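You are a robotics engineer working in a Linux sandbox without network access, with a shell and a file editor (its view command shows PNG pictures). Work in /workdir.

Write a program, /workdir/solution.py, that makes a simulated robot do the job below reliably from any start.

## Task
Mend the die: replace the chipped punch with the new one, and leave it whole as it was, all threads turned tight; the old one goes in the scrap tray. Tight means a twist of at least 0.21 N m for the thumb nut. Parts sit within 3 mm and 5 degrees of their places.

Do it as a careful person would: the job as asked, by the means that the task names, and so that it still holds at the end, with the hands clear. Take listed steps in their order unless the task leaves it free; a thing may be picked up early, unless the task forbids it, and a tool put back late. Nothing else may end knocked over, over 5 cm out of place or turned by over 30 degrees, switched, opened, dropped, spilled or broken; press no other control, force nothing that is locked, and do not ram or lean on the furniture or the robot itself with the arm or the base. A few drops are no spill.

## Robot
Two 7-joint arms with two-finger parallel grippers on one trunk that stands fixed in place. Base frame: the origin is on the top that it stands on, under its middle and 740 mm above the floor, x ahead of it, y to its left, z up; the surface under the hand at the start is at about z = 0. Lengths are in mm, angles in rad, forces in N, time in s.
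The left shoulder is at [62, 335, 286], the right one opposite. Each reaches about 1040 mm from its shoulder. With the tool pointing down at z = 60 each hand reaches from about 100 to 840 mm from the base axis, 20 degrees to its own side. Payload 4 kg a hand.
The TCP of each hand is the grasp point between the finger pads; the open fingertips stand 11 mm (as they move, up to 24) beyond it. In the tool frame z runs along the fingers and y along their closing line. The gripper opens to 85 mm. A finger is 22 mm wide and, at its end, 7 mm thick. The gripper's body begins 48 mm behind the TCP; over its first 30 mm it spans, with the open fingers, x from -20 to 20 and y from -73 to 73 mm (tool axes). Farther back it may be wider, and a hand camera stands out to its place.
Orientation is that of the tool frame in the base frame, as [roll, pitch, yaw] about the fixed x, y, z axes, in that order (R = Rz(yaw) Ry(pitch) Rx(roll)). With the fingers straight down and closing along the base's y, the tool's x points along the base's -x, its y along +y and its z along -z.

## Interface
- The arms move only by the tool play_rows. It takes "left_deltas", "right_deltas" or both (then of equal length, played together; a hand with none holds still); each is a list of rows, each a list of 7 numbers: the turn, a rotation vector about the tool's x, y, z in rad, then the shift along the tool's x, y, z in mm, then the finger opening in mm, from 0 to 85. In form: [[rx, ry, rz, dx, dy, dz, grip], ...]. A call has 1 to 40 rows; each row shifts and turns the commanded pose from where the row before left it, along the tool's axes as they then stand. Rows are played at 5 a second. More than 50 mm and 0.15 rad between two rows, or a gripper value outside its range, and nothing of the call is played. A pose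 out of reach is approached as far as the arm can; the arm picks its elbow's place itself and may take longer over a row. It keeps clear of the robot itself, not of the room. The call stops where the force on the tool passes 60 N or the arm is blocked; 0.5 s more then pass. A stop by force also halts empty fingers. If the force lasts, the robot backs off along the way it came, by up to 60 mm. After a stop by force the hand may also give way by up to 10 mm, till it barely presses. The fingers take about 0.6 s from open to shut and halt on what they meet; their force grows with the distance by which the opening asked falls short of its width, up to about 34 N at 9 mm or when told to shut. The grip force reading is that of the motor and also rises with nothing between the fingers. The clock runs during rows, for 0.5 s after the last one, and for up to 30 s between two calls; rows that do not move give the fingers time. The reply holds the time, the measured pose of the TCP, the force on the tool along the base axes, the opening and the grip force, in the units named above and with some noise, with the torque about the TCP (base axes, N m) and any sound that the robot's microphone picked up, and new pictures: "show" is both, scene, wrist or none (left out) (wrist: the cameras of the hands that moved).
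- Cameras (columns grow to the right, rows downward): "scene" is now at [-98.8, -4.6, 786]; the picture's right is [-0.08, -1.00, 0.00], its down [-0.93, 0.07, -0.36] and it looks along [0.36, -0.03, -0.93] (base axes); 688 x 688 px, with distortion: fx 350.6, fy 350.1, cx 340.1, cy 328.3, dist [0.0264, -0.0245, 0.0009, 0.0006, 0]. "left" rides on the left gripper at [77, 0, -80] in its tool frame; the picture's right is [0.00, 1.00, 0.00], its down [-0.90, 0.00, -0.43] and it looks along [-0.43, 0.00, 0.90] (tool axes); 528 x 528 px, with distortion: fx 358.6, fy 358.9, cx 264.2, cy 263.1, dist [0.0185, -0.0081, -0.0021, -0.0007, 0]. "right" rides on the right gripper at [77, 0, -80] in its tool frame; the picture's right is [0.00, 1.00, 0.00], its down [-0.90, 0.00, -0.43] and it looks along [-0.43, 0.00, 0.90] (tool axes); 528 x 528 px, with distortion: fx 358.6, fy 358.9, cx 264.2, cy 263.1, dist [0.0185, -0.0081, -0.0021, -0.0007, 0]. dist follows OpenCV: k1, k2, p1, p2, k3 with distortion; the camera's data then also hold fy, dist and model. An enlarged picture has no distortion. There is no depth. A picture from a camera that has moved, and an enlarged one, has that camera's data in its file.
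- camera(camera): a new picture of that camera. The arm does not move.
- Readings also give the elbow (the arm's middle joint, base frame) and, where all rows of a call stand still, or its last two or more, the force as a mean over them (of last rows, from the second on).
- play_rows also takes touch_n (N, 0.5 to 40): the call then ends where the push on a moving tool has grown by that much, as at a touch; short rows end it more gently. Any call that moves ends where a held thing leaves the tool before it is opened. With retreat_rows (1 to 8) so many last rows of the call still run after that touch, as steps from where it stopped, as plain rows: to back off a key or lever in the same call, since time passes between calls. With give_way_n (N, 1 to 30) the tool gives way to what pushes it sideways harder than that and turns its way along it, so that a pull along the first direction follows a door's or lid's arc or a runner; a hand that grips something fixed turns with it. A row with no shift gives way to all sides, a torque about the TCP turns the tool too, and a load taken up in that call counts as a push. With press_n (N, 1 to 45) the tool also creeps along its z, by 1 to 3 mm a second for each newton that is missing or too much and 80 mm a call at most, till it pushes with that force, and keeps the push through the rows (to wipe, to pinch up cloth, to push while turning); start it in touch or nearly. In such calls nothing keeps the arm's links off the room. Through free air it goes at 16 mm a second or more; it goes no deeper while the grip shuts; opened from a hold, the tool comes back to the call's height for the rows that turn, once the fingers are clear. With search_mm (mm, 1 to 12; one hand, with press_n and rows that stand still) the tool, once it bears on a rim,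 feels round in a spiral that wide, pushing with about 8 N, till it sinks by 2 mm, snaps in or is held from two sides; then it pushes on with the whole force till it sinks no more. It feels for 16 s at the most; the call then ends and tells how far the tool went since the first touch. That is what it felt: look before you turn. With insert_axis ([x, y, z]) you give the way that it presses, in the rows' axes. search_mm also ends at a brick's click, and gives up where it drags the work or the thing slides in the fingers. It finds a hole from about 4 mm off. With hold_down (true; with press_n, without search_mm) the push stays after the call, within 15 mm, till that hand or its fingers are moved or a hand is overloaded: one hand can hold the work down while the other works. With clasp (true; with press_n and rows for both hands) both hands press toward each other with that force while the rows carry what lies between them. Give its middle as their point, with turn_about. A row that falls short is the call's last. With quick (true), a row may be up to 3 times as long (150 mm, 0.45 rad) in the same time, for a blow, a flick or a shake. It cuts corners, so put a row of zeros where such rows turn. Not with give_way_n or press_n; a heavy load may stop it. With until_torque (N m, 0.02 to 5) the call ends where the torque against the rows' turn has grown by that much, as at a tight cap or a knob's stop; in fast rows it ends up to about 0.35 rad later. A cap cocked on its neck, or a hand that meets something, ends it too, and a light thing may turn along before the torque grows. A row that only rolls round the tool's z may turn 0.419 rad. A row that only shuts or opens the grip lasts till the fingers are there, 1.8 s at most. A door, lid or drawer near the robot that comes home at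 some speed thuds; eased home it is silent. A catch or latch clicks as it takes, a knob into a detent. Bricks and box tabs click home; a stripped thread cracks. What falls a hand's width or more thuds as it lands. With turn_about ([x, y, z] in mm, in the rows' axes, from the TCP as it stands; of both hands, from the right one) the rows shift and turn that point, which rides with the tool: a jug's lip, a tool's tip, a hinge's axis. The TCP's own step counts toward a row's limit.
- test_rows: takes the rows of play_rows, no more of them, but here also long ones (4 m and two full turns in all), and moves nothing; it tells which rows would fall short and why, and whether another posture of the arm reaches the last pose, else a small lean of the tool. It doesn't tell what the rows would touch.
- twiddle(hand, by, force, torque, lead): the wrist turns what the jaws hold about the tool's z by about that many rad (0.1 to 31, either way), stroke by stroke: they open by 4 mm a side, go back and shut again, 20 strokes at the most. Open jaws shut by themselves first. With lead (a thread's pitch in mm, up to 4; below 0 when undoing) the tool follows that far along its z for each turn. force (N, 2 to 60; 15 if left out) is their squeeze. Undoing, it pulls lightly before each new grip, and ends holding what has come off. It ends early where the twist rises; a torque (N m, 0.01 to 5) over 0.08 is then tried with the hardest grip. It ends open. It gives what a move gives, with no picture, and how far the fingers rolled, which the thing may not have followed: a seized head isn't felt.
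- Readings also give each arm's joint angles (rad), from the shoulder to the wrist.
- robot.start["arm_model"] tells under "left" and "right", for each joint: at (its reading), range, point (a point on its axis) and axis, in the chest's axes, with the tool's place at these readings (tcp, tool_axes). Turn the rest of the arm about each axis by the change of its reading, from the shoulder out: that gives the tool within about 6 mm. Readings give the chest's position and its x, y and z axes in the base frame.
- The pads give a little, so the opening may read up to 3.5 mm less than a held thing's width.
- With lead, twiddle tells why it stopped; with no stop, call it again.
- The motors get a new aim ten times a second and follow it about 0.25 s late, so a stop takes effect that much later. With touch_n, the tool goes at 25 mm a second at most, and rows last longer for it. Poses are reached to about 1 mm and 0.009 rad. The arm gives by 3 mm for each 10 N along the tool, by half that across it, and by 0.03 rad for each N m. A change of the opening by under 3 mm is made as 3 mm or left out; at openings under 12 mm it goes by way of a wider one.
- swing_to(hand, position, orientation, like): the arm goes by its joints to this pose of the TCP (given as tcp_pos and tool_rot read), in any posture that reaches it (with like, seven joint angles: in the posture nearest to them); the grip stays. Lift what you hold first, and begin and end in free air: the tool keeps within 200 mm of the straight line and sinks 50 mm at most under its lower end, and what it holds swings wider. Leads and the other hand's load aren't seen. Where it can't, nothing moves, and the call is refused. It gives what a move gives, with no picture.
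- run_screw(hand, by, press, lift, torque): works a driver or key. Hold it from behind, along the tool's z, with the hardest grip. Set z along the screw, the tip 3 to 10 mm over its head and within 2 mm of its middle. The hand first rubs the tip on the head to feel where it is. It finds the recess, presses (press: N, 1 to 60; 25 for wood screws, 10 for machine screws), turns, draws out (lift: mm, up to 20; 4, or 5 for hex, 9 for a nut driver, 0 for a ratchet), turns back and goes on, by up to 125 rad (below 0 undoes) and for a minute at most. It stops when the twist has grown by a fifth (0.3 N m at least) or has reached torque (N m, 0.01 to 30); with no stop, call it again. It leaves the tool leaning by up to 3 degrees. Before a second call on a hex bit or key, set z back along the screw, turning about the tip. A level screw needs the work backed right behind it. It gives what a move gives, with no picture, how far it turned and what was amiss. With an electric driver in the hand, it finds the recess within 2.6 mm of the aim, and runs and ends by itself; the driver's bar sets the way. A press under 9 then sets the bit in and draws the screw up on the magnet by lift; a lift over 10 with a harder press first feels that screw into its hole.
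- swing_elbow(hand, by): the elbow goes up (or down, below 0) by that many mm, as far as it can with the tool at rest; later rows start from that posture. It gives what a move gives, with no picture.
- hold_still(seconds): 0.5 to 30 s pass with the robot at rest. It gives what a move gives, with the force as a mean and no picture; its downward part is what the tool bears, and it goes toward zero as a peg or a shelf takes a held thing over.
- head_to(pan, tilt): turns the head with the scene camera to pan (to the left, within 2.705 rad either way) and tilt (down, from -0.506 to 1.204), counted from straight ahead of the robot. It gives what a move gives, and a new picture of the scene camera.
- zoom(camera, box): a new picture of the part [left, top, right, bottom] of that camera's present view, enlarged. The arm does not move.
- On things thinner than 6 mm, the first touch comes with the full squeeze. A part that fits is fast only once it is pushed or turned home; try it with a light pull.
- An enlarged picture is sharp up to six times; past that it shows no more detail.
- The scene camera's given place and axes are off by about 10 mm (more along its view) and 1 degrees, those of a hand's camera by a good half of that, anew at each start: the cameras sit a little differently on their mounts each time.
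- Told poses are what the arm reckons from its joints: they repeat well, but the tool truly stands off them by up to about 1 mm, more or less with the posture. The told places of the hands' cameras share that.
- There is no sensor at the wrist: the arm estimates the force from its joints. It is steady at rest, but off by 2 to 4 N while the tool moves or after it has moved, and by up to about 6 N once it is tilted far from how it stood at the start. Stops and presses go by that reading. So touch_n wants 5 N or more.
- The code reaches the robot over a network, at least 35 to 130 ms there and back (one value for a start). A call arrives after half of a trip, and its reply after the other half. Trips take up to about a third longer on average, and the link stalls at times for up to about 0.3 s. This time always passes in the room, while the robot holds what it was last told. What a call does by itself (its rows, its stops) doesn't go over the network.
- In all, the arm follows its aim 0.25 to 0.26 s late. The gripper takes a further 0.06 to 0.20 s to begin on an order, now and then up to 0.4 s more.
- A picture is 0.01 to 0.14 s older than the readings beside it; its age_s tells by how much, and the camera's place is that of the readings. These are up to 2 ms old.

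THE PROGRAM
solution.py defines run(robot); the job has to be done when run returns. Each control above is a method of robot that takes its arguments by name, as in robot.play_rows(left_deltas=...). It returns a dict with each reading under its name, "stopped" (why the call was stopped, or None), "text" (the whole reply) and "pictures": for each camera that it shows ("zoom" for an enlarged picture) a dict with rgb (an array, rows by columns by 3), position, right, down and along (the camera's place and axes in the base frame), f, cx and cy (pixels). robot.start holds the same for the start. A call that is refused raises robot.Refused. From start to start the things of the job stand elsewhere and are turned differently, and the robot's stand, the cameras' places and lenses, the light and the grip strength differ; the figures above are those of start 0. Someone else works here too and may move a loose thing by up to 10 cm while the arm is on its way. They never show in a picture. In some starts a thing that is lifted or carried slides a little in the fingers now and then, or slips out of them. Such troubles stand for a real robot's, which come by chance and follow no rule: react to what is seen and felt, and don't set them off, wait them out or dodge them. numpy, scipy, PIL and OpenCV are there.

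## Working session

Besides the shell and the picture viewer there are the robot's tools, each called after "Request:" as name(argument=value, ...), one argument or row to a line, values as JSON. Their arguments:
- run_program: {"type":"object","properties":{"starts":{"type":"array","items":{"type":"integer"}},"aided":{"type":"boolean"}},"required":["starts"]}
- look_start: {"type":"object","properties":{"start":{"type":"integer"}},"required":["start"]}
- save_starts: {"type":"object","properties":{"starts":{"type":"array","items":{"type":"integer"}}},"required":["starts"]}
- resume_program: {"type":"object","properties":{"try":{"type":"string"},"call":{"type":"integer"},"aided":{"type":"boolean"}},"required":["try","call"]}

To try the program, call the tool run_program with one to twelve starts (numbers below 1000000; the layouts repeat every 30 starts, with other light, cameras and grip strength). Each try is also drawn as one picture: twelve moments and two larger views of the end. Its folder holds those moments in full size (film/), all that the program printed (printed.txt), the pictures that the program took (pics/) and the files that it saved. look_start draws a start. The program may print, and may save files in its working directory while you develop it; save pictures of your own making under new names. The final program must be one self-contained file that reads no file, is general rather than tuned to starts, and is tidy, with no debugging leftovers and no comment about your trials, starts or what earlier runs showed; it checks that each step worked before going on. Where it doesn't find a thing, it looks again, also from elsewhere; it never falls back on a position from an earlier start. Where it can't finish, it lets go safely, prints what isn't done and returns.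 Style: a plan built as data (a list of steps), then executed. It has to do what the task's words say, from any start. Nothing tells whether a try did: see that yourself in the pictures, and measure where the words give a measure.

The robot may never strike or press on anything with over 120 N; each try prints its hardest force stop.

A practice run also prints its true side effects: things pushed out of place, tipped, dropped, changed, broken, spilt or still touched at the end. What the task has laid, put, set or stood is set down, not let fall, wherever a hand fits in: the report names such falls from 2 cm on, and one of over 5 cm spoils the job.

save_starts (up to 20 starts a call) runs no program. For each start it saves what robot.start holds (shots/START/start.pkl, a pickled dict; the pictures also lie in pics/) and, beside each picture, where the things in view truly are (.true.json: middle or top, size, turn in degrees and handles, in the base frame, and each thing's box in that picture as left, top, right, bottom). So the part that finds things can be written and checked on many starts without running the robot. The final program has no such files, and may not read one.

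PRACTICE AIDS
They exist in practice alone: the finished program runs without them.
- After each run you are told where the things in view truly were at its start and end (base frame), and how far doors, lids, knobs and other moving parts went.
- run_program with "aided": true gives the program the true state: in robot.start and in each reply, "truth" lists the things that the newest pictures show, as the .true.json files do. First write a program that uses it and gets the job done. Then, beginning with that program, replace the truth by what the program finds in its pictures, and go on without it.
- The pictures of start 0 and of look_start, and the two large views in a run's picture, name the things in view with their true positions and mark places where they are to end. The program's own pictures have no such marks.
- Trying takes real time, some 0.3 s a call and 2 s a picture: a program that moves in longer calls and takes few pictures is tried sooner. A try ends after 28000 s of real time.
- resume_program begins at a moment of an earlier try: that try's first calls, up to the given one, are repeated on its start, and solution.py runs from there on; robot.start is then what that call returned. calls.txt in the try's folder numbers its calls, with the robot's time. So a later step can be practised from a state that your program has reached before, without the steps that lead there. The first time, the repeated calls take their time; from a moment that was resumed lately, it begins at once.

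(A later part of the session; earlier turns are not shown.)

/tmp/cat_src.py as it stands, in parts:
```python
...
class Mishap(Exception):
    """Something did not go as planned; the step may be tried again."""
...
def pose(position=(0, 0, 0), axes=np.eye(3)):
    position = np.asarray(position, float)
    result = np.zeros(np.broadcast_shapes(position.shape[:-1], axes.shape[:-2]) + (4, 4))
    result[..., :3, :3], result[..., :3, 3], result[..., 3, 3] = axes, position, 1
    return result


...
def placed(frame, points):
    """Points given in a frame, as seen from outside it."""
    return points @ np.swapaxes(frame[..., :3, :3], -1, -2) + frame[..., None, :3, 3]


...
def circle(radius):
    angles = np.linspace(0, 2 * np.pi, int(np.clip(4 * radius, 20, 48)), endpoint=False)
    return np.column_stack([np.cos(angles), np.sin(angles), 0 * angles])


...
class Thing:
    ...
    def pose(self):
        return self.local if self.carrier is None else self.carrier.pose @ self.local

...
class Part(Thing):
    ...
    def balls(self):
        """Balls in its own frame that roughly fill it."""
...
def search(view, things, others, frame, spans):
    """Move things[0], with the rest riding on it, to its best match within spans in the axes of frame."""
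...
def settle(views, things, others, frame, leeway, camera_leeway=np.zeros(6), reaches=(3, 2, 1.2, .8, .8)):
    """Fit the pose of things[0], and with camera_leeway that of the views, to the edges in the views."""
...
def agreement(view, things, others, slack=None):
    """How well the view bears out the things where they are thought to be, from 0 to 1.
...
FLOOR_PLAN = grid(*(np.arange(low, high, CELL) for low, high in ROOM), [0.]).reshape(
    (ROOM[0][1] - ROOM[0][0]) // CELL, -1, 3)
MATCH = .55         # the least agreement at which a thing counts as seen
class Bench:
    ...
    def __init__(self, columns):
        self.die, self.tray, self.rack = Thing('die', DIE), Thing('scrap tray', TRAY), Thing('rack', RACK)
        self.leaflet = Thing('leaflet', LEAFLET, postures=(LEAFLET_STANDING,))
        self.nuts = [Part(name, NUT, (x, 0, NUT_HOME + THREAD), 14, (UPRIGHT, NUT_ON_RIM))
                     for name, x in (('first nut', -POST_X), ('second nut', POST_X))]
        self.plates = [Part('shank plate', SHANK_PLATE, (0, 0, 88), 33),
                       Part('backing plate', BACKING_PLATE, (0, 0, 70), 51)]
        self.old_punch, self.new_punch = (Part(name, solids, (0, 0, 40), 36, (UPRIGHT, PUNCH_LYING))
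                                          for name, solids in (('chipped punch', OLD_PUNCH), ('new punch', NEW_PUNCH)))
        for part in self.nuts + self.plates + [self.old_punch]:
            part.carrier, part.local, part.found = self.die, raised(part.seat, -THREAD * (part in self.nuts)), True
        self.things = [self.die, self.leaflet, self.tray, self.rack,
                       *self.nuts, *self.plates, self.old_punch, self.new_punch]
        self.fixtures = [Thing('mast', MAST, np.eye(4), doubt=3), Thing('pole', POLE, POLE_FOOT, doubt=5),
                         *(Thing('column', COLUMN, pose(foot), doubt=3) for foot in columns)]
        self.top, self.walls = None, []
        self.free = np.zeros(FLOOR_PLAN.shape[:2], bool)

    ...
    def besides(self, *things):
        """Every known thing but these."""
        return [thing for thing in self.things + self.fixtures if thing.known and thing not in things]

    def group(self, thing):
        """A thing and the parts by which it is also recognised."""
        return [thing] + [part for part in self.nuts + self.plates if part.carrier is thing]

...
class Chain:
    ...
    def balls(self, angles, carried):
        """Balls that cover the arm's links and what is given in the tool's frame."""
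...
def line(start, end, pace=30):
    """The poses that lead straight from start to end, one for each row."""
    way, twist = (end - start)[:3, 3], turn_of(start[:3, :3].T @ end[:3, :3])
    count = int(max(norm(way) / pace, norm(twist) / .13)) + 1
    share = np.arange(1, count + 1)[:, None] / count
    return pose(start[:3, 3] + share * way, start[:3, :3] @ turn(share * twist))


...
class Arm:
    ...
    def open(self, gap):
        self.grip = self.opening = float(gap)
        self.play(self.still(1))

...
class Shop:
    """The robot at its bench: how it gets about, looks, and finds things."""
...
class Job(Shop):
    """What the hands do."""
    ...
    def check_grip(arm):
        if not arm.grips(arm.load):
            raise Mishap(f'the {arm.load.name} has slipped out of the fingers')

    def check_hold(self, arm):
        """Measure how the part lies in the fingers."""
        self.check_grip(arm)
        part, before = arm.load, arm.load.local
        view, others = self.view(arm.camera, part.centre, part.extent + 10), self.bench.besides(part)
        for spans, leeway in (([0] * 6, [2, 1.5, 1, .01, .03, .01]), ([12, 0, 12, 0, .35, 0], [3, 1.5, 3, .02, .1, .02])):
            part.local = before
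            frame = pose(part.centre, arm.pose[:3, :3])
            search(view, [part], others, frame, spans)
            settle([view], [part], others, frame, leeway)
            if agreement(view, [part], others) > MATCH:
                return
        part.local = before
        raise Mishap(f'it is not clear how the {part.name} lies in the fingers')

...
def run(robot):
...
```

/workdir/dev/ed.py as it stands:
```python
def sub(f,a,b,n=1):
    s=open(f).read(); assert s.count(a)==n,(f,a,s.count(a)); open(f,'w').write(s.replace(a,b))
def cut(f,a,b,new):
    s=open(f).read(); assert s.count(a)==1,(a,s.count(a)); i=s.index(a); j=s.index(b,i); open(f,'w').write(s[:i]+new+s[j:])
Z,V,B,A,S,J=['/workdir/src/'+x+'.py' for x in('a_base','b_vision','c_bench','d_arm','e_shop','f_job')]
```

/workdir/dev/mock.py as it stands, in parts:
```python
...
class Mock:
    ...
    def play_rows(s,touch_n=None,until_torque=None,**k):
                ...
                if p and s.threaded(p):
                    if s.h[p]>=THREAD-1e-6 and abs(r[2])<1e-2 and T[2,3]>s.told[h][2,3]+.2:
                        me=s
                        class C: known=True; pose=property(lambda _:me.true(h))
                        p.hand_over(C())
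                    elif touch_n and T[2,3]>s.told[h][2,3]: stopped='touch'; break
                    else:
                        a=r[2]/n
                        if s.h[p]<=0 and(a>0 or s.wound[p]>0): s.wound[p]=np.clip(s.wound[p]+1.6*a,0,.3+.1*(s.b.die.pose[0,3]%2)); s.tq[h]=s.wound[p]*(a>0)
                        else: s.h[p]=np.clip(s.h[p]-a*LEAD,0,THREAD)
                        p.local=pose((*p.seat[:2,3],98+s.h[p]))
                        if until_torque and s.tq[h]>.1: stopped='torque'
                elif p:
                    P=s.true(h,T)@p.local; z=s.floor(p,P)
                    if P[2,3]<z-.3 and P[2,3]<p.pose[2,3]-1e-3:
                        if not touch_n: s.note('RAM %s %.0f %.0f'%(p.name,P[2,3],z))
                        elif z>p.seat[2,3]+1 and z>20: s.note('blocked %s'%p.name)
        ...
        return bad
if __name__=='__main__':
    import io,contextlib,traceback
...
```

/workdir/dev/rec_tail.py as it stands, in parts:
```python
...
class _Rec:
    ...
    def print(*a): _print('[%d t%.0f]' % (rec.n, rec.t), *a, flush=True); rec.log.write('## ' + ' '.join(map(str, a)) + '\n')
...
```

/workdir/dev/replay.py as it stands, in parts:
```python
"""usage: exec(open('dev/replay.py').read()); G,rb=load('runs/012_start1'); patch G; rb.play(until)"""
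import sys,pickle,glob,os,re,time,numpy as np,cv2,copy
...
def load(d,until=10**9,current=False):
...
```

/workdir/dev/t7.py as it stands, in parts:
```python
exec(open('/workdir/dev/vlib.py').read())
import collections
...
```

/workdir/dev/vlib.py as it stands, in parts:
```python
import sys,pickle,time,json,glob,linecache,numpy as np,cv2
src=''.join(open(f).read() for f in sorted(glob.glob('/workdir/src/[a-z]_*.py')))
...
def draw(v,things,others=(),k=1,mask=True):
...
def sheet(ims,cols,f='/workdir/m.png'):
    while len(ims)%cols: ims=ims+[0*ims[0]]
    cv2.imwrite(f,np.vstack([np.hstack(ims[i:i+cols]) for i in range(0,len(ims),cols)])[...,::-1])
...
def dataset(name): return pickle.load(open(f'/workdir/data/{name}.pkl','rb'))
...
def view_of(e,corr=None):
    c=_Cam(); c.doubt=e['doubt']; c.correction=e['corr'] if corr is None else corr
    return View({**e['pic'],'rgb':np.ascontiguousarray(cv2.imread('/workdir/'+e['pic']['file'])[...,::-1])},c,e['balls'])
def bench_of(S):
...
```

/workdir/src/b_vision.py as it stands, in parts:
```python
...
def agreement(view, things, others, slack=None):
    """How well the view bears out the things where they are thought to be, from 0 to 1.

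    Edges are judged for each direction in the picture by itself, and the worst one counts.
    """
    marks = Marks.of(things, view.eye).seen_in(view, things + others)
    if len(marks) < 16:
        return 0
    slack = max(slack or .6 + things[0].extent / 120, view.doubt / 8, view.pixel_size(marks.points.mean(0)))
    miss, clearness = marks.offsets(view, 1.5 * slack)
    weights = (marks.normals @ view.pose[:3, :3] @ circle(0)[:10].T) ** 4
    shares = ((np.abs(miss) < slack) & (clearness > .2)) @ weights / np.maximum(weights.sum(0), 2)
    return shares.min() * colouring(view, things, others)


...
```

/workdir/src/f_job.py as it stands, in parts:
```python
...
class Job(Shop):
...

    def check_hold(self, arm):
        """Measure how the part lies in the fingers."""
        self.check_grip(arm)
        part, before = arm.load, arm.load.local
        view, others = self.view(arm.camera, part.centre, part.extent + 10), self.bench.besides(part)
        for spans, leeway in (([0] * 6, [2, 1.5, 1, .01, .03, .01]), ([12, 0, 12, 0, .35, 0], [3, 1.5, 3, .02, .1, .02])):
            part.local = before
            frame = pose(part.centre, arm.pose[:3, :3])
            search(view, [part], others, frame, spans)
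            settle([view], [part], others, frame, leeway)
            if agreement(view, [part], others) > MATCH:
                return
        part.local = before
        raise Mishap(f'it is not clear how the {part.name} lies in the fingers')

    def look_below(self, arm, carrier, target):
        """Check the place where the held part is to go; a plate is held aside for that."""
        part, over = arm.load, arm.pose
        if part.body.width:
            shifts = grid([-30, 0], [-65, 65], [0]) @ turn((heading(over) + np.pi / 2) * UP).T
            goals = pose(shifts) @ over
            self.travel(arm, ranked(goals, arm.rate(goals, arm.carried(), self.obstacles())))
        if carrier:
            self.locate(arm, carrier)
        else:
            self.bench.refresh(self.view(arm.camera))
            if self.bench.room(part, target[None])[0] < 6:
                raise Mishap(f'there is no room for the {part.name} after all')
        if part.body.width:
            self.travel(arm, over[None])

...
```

View /workdir/m.png

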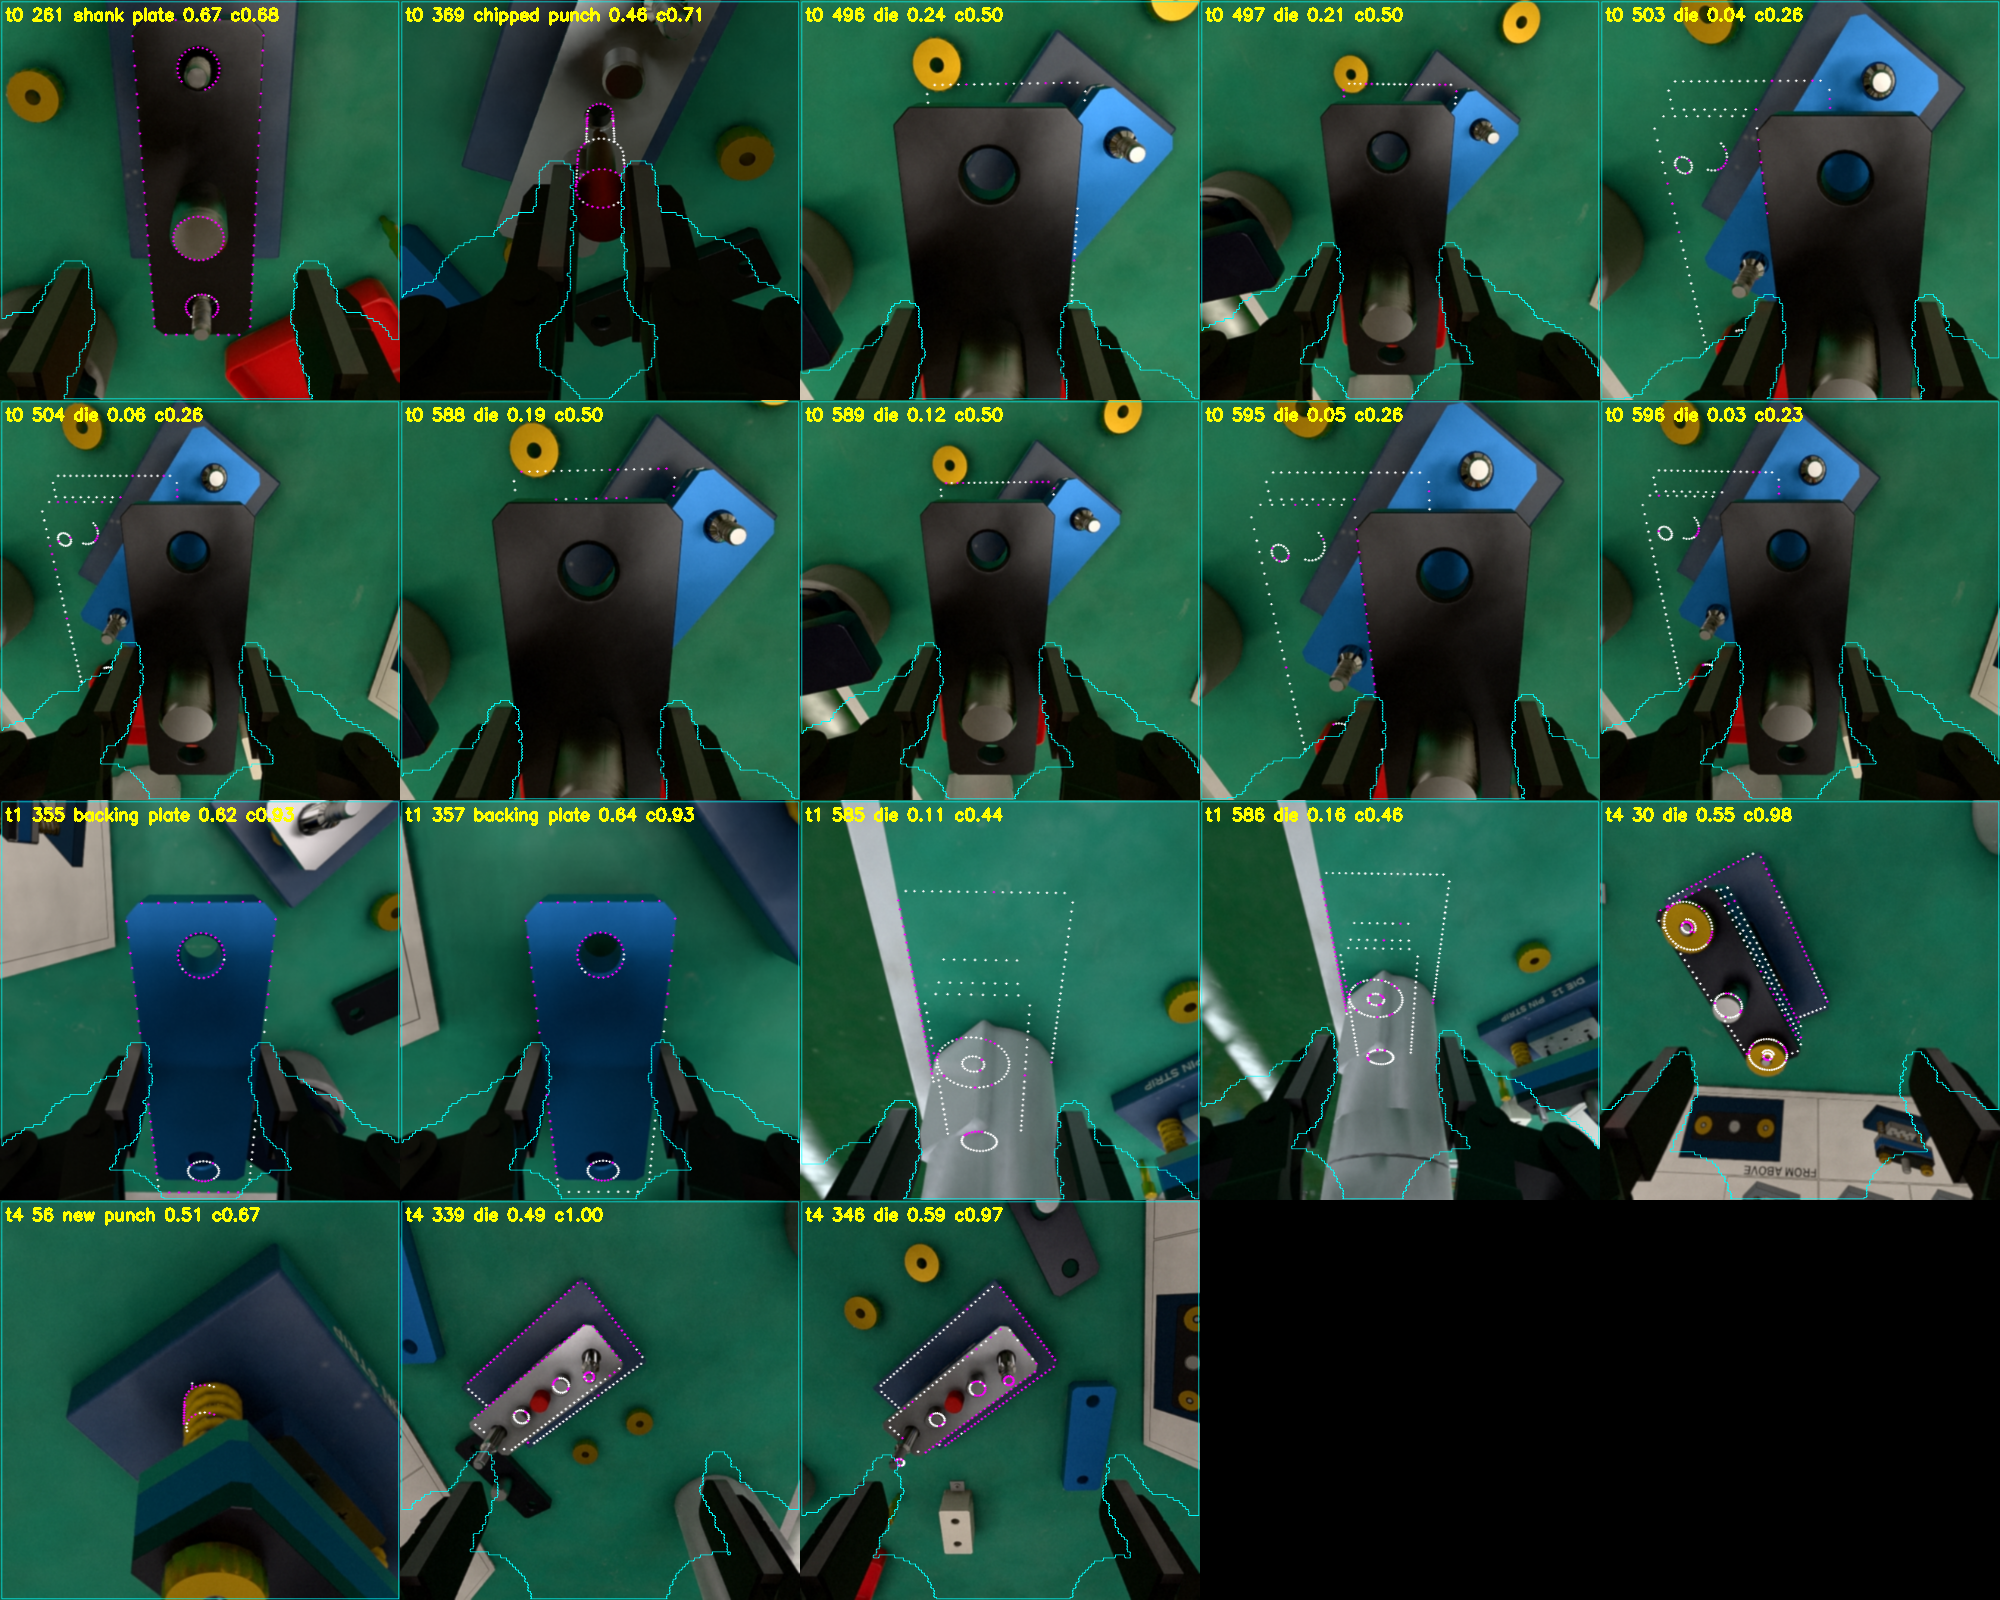

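```bash
cd /workdir; export OMP_NUM_THREADS=1 OPENBLAS_NUM_THREADS=1
sed -n '/^33[5-9] /p;/^3[45][0-9] /p;/^36[0-5] /p' runs/012_start1/log.txt | cut -c1-210
cat > /tmp/h.py <<'E'
exec(open('/workdir/dev/vlib.py').read())
ims=[]
for e in dataset('012_start1'):
    if e['fn'].startswith('check_hold') and e['who']=='backing plate':
        b=bench_of(e['before']); v=view_of(e); t=b[e['who']]; o=b.besides(t); before=t.local; out=[]
        for spans,leeway in(([0]*6,[2,1.5,1,.01,.03,.01]),([12,0,12,0,.35,0],[3,1.5,3,.02,.1,.02])):
            t.local=before; fr=pose(t.centre,e['tool'][:3,:3]); search(v,[t],o,fr,spans); settle([v],[t],o,fr,leeway); sc=agreement(v,[t],o)
            L=inv(e['tool'])@t.pose; out.append('%.2f %s tilt %s'%(sc,L[:3,3],np.degrees(L[:2,2])))
            if 340<e['n']<360: ims.append(cv2.putText(draw(v,[t],o),'%d %.2f'%(e['n'],sc),(5,20),0,.55,(255,255,0),2))
        print(e['n'],*out,sep=' | ')
sheet(ims[:8],4)
E
python3 /tmp/h.py
```

```text
335 t488.4 R1076 zoom [view<locate<measure<straddle] left [22, 0, 514, 492]  
336 t488.4 R1077 zoom [view<measure<straddle<take] left [56, 84, 478, 506]  
337 t489.5 R1077 play_rows [play<follow<move<align] l [208.6, -202.4, 127.3] rot [-3.14, 0.0, -1.59] F [-3.0, -2.6, 0.2] tz -0.06 gap 57.5 gf 0.1  
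338 t490.5 R1078 play_rows [play<follow<move<align] l [207.6, -203.3, 126.0] rot [3.14, 0.0, -1.59] F [-3.0, -2.8, 1.1] tz 0.05 gap 57.5 gf 0.1  
339 t491.4 R1078 play_rows [play<follow<move<align] l [207.1, -202.1, 125.9] rot [-3.14, 0.0, -1.58] F [-2.6, -2.7, 0.1] tz 0.1 gap 57.5 gf 0.1  
340 t492.5 R1079 play_rows [play<follow<move<align] l [208.6, -202.4, 127.1] rot [-3.14, 0.0, -1.59] F [-2.6, -2.5, -0.7] tz 0.11 gap 57.5 gf 0.2  
341 t495.2 R1080 play_rows [play<feel<straddle<take] l [208.2, -202.0, 93.6] rot [-3.14, 0.0, -1.59] F [-1.2, -2.6, 1.1] tz -0.04 gap 57.5 gf 0.1  
342 t496.7 R1086 play_rows [play<shut<take<bring] l [207.6, -202.8, 95.1] rot [3.14, 0.0, -1.59] F [-3.1, -2.2, 3.1] tz 0.09 gap 43.9 gf 42.4  
343 t497.6 R1093 play_rows [play<shut<take<bring] l [207.6, -202.8, 95.1] rot [3.14, 0.0, -1.59] F [-3.3, -2.2, 3.1] tz 0.1 gap 43.9 gf 42.8  
344 t499.6 R1102 play_rows [play<feel<draw<take] l [207.5, -202.8, 97.4] rot [3.14, 0.0, -1.59] F [-2.9, -4.6, -3.1] tz 0.03 gap 43.9 gf 42.5  
345 t503.8 R1110 play_rows [play<feel<draw<take] l [208.0, -202.0, 151.5] rot [3.14, 0.0, -1.59] F [-1.7, -2.4, -3.7] tz -0.13 gap 43.9 gf 42.7  
346 t503.8 R1111 zoom [view<check_hold<put<bring] left [4, 4, 527, 527]  
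347 t504.9 R1112 play_rows [play<follow<move<travel] l [207.7, -202.1, 169.9] rot [3.14, 0.0, -1.59] F [-0.8, -1.9, -3.4] tz 0.06 gap 43.9 gf 42.7  
348 t507.9 R1116 swing_to [swing<travel<travel<put] l [180.1, -41.0, 170.1] rot [3.14, 0.01, -0.78] F [-0.5, -2.5, -3.3] tz -0.02 gap 43.9 gf 42.8  
349 t507.9 R1117 test_rows [accepts<travel<travel<put] every row is in reach  
350 t509.2 R1119 swing_to [swing<travel<travel<look_below] l [225.8, 5.8, 170.2] rot [3.14, 0.01, -0.78] F [-1.0, -2.1, -2.9] tz 0.03 gap 43.9 gf 42.2  
351 t509.2 R1119 test_rows [accepts<travel<travel<look_below] every row is in reach  
352 t509.2 R1119 zoom [view<look_below<put<bring] left [0, 0, 528, 528]  
353 t510.6 R1121 swing_to [swing<travel<travel<look_below] l [179.9, -41.0, 169.7] rot [3.14, 0.01, -0.78] F [-2.2, -1.1, -3.2] tz -0.07 gap 43.9 gf 42.8  
354 t510.6 R1121 test_rows [accepts<travel<travel<look_below] every row is in reach  
355 t510.6 R1122 zoom [view<check_hold<lower<put] left [5, 5, 527, 527]  
356 t516.6 R1130 play_rows [play<approach<lower<put] l [180.9, -39.9, 38.3] rot [3.14, -0.01, -0.78] F [-1.2, -1.3, -2.7] tz 0.02 gap 43.9 gf 43.1  
357 t516.6 R1131 zoom [view<check_hold<lower<put] left [6, 6, 527, 527]  
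358 t517.9 R1133 play_rows [play<follow<move<align] l [182.3, -40.7, 41.5] rot [3.14, 0.04, -0.77] F [0.0, -1.1, -3.1] tz -0.06 gap 43.9 gf 42.8  
359 t518.8 R1134 play_rows [play<follow<move<align] l [180.8, -41.1, 40.0] rot [3.14, 0.04, -0.76] F [0.1, -1.5, -2.4] tz -0.04 gap 43.9 gf 41.9  
360 t519.8 R1135 play_rows [play<follow<move<align] l [180.8, -41.1, 40.3] rot [-3.14, 0.04, -0.77] F [0.2, -1.4, -2.5] tz 0.09 gap 43.9 gf 43.1  
361 t520.7 R1136 play_rows [play<follow<move<align] l [181.8, -40.0, 41.7] rot [-3.14, 0.04, -0.77] F [-0.5, -1.4, -3.8] tz -0.12 gap 43.9 gf 42.7  
362 t523.1 R1140 play_rows [play<feel<lower<put] l [181.8, -40.2, 28.5] rot [3.14, 0.03, -0.77] F [-0.5, -2.0, -3.4] tz 0.05 gap 43.9 gf 42.8 stopped in row 9 (left hand): the force on the tool changed by as mu
363 t524.0 R1141 play_rows [play<open<put<bring] l [182.0, -40.4, 28.6] rot [3.14, 0.04, -0.77] F [-0.6, -1.5, -0.7] tz 0.02 gap 57.5 gf 0.0  
364 t525.8 R1142 play_rows [play<follow<move<put] l [182.0, -39.8, 73.9] rot [3.14, 0.04, -0.77] F [-0.8, -0.9, -1.6] tz -0.11 gap 57.5 gf 0.1  
365 t525.8 R1142 zoom [view<locate<measure<put] left [75, 80, 467, 472]  
346 | 0.88 [-0.87 -0.17 24.8 ] tilt [-0.57  0.12] | 0.88 [-0.86 -0.17 24.77] tilt [-0.61  0.12]
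355 | 0.62 [-0.95  0.82 25.2 ] tilt [0.73 0.05] | 0.86 [-0.07  0.2  27.74] tilt [-1.95  0.05]
357 | 0.64 [-1.28  1.08 25.44] tilt [0.57 0.06] | 0.85 [-0.41  0.45 27.78] tilt [-2.05  0.06]
442 | 0.93 [ 0.42  0.6  23.99] tilt [-0.59  0.21] | 0.93 [ 0.48  0.6  23.89] tilt [-0.67  0.22]
451 | 0.88 [ 0.11 -0.43 23.94] tilt [-0.56  0.22] | 0.88 [ 0.12 -0.42 23.93] tilt [-0.57  0.22]
453 | 0.88 [ 0.09  0.06 23.98] tilt [-0.5   0.25] | 0.90 [ 0.09  0.05 23.98] tilt [-0.5   0.29]
```

```bash
cd /workdir; export OMP_NUM_THREADS=1 OPENBLAS_NUM_THREADS=1
python3 - <<'E'
exec(open('/workdir/dev/ed.py').read())
cut(J,'    def check_hold(self, arm):','    def look_below','''    def check_hold(self, arm):
        """Measure how the part lies in the fingers: as it did, or after a slide."""
        self.check_grip(arm)
        part, before, fits = arm.load, arm.load.local, []
        view, others = self.view(arm.camera, part.centre, part.extent + 10), self.bench.besides(part)
        for spans, leeway, odds in (([0] * 6, [2, 1.5, 1, .01, .03, .01], 1),
                                    ([12, 0, 12, 0, .35, 0], [3, 1.5, 3, .02, .1, .02], .9)):
            frame = pose(part.centre, arm.pose[:3, :3])
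            search(view, [part], others, frame, spans)
            settle([view], [part], others, frame, leeway)
            fits.append((odds * agreement(view, [part], others), part.local))
            part.local = before
        score, hold = max(fits, key=lambda fit: fit[0])
        if score < .7 * MATCH:
            raise Mishap(f'it is not clear how the {part.name} lies in the fingers')
        part.local = hold

''')
sub(V,'view.doubt / 8,','view.doubt / 6,')
sub('/workdir/dev/mock.py',"s.wound[p]+1.6*a,0,.3+.1*","s.wound[p]+3*a,0,.3+.1*")
E
(python3 dev/mock.py 0 2 3 11 13 > /tmp/m1.txt & python3 dev/mock.py 18 19 20 21 > /tmp/m2.txt; wait); cut -c1-520 /tmp/m1.txt /tmp/m2.txt
```

```text
0 ok [] t 1161 real 81 {'zoom': 181, 'swing': 95, 'test': 101, 'play': 363} [] []
2 BAD ['shank plate', 'backing plate'] t 724 real 70 {'zoom': 155, 'swing': 56, 'test': 119, 'play': 331} [] ['the left arm finds no way there', 'the left arm finds no way there', 'the left arm finds no way there', 'the left arm finds no way there', 'the left arm finds no way there']
3 ok [] t 1127 real 88 {'zoom': 183, 'swing': 85, 'test': 101, 'play': 364} [(332, 'OFFGRIP second nut [-2.03 -0.77 20.34]'), (925, 'blocked second nut')] ['the scrap tray has moved']
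11 BAD ['shank plate', 'backing plate'] t 468 real 49 {'zoom': 89, 'swing': 46, 'test': 53, 'play': 133} [] ['the left arm finds no way there', 'the left arm finds no way there', 'the left arm finds no way there', 'the left arm finds no way there', 'the left arm finds no way there']
13 BAD ['new punch', 'first nut'] t 634 real 59 {'zoom': 94, 'play': 95, 'swing': 103, 'test': 70} [] ['the die is not where it was', 'the die is not where it was', 'the die is not where it was', 'the die is not where it was', 'the die is not where it was']
18 BAD ['new punch', 'second nut'] t 157 real 53 {'zoom': 35, 'swing': 24, 'test': 16, 'play': 26} [] ['the first nut is not where it was', 'the left arm finds no way there', 'the left arm finds no way there', 'the left arm finds no way there', 'the left arm finds no way there']
19 BAD ['new punch', 'first nut'] t 419 real 73 {'zoom': 84, 'swing': 53, 'test': 54, 'play': 115} [] ['the die is not where it was', 'the views from the left hand do not agree', 'the die is not where it was', 'the die is not where it was', 'the views from the left hand do not agree']
20 BAD ['new punch', 'first nut'] t 349 real 69 {'zoom': 68, 'swing': 22, 'test': 42, 'play': 114} [] ['the second nut is not where it was', 'the left arm finds no way there', 'the left arm finds no way there', 'the left arm finds no way there', 'the left arm finds no way there']
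21 BAD ['new punch', 'old'] t 192 real 33 {'zoom': 24, 'swing': 48, 'test': 25, 'play': 18} [] ['the die is not where it was', 'the die is not where it was', 'the die is not where it was', 'the die is not where it was', 'the die is not where it was']
```

```bash
cd /workdir; export OMP_NUM_THREADS=1 OPENBLAS_NUM_THREADS=1
cat > dev/dbg.py <<'E'
"""exec'd or run: dbg.py SEED[:N] ... -> stops at the Nth mishap, draws"""
_n=__name__; __name__='x'; exec(open('/workdir/dev/mock.py').read()); __name__=_n
import traceback
class Stop(BaseException): pass
def plan_map(job,m,extra=(),size=500):
    b=job.bench; k=size/1300; im=np.full((size,size,3),255,np.uint8)
    P=lambda p:tuple(np.int32([(650-p[1])*k,(850-p[0])*k]).tolist())
    for c in FLOOR_PLAN[b.free][::3]: cv2.circle(im,P(c),1,(200,240,200),-1)
    for t,col in[(t,(0,0,0)) for t in b.besides()+b.walls+[b.top]]:
        for s in t.solids:
            pts=np.array([[-1,-1,0],[1,-1,0],[1,1,0],[-1,1,0]])*[s.length/2,s.width/2,0] if s.width else circle(9)*s.length/2
            cv2.polylines(im,[np.array([P(p) for p in placed(t.pose,pts+[s.x,s.y,min(s.top,50) if t is b.top else s.top])])],True,col)
    for a in job.arms:
        for x in a.balls(): cv2.circle(im,P(x),int(x[3]*k),(255,0,0) if a.name=='left' else(0,0,255))
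    for T in extra: cv2.line(im,P(T[:3,3]),P(T[:3,3]+77*T[:3,0]),(255,0,255),2); cv2.circle(im,P(T[:3,3]),3,(255,0,255),-1)
    return im
def until(seed,n=1,trouble=0):
    m=Mock(seed,trouble); box={'views':[],'n':0}; G=globals()
    I=Job.__init__; V_=Shop.view
    def init(s,r): I(s,r); box['job']=s
    def view(s,*a): v=V_(s,*a); box['views']=box['views'][-3:]+[(v,{t:t.pose.copy() for t in s.bench.besides()})]; return v
    def pr(*a):
        if a[0].startswith('  '):
            box['n']+=1
            if box['n']>=n: box['exc']=sys.exc_info(); raise Stop
        else: box['step']=a[0]
    Job.__init__=init; Shop.view=view; G['print']=pr
    try: run(m)
    except Stop: pass
    finally: Job.__init__=I; Shop.view=V_; del G['print']
    fr={}; tb=box['exc'][2] if 'exc' in box else None
    while tb: fr[tb.tb_frame.f_code.co_name]=tb.tb_frame.f_locals; tb=tb.tb_next
    print(seed,'t%.0f'%m.t,box['step'],'|',box.get('exc',[0,0])[1],'|','>'.join(fr),m.log)
    return m,box['job'],fr,box
if __name__=='__main__':
    ims=[]; tr=int(next((a[2:] for a in sys.argv if a.startswith('-t')),0))
    for a in sys.argv[1:]:
        if a[0]=='-': continue
        m,job,fr,box=until(*(list(map(int,a.split(':')))+[1])[:2],tr)
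        ims.append(plan_map(job,m,fr.get('travel',{}).get('goals',[])[:6]))
        t=fr.get('locate',{}).get('thing') or fr.get('check_hold',{}).get('part') or job.bench.die
        for v,poses in box['views'][-2:]:
            t.pose=poses.get(t,t.pose); g=job.bench.group(t)
            ims.append(cv2.putText(cv2.resize(draw(v,g,job.bench.besides(*g)),(500,500)),'%s %.2f'%(a,agreement(v,g,job.bench.besides(*g))),(5,20),0,.6,(255,255,0),2))
    sheet(ims,3,os.environ.get('OUT','/workdir/m.png'))
E
sed -i 's/^import sys,pickle,time/import os,sys,pickle,time/' dev/vlib.py
(python3 dev/dbg.py 13 19 21 & OUT=/workdir/m2.png python3 dev/dbg.py 18 20 11; wait)
```

```text
13 t300 unscrew the second nut | the die is not where it was | perform>take_off>unscrew>wind_up>measure>locate []
19 t40 take stock of the bench | the die is not where it was | perform>take_stock>engage>calibrate []
21 t37 take stock of the bench | the die is not where it was | perform>take_stock>engage>calibrate []
18 t154 unscrew the first nut | the first nut is not where it was | perform>take_off>unscrew>wind_up>measure>locate []
20 t347 unscrew the second nut | the second nut is not where it was | perform>take_off>unscrew>wind_up>measure>locate []
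11 t450 lift off the backing plate | the left arm finds no way there | perform>take_off>bring>put>look_below>travel []
```

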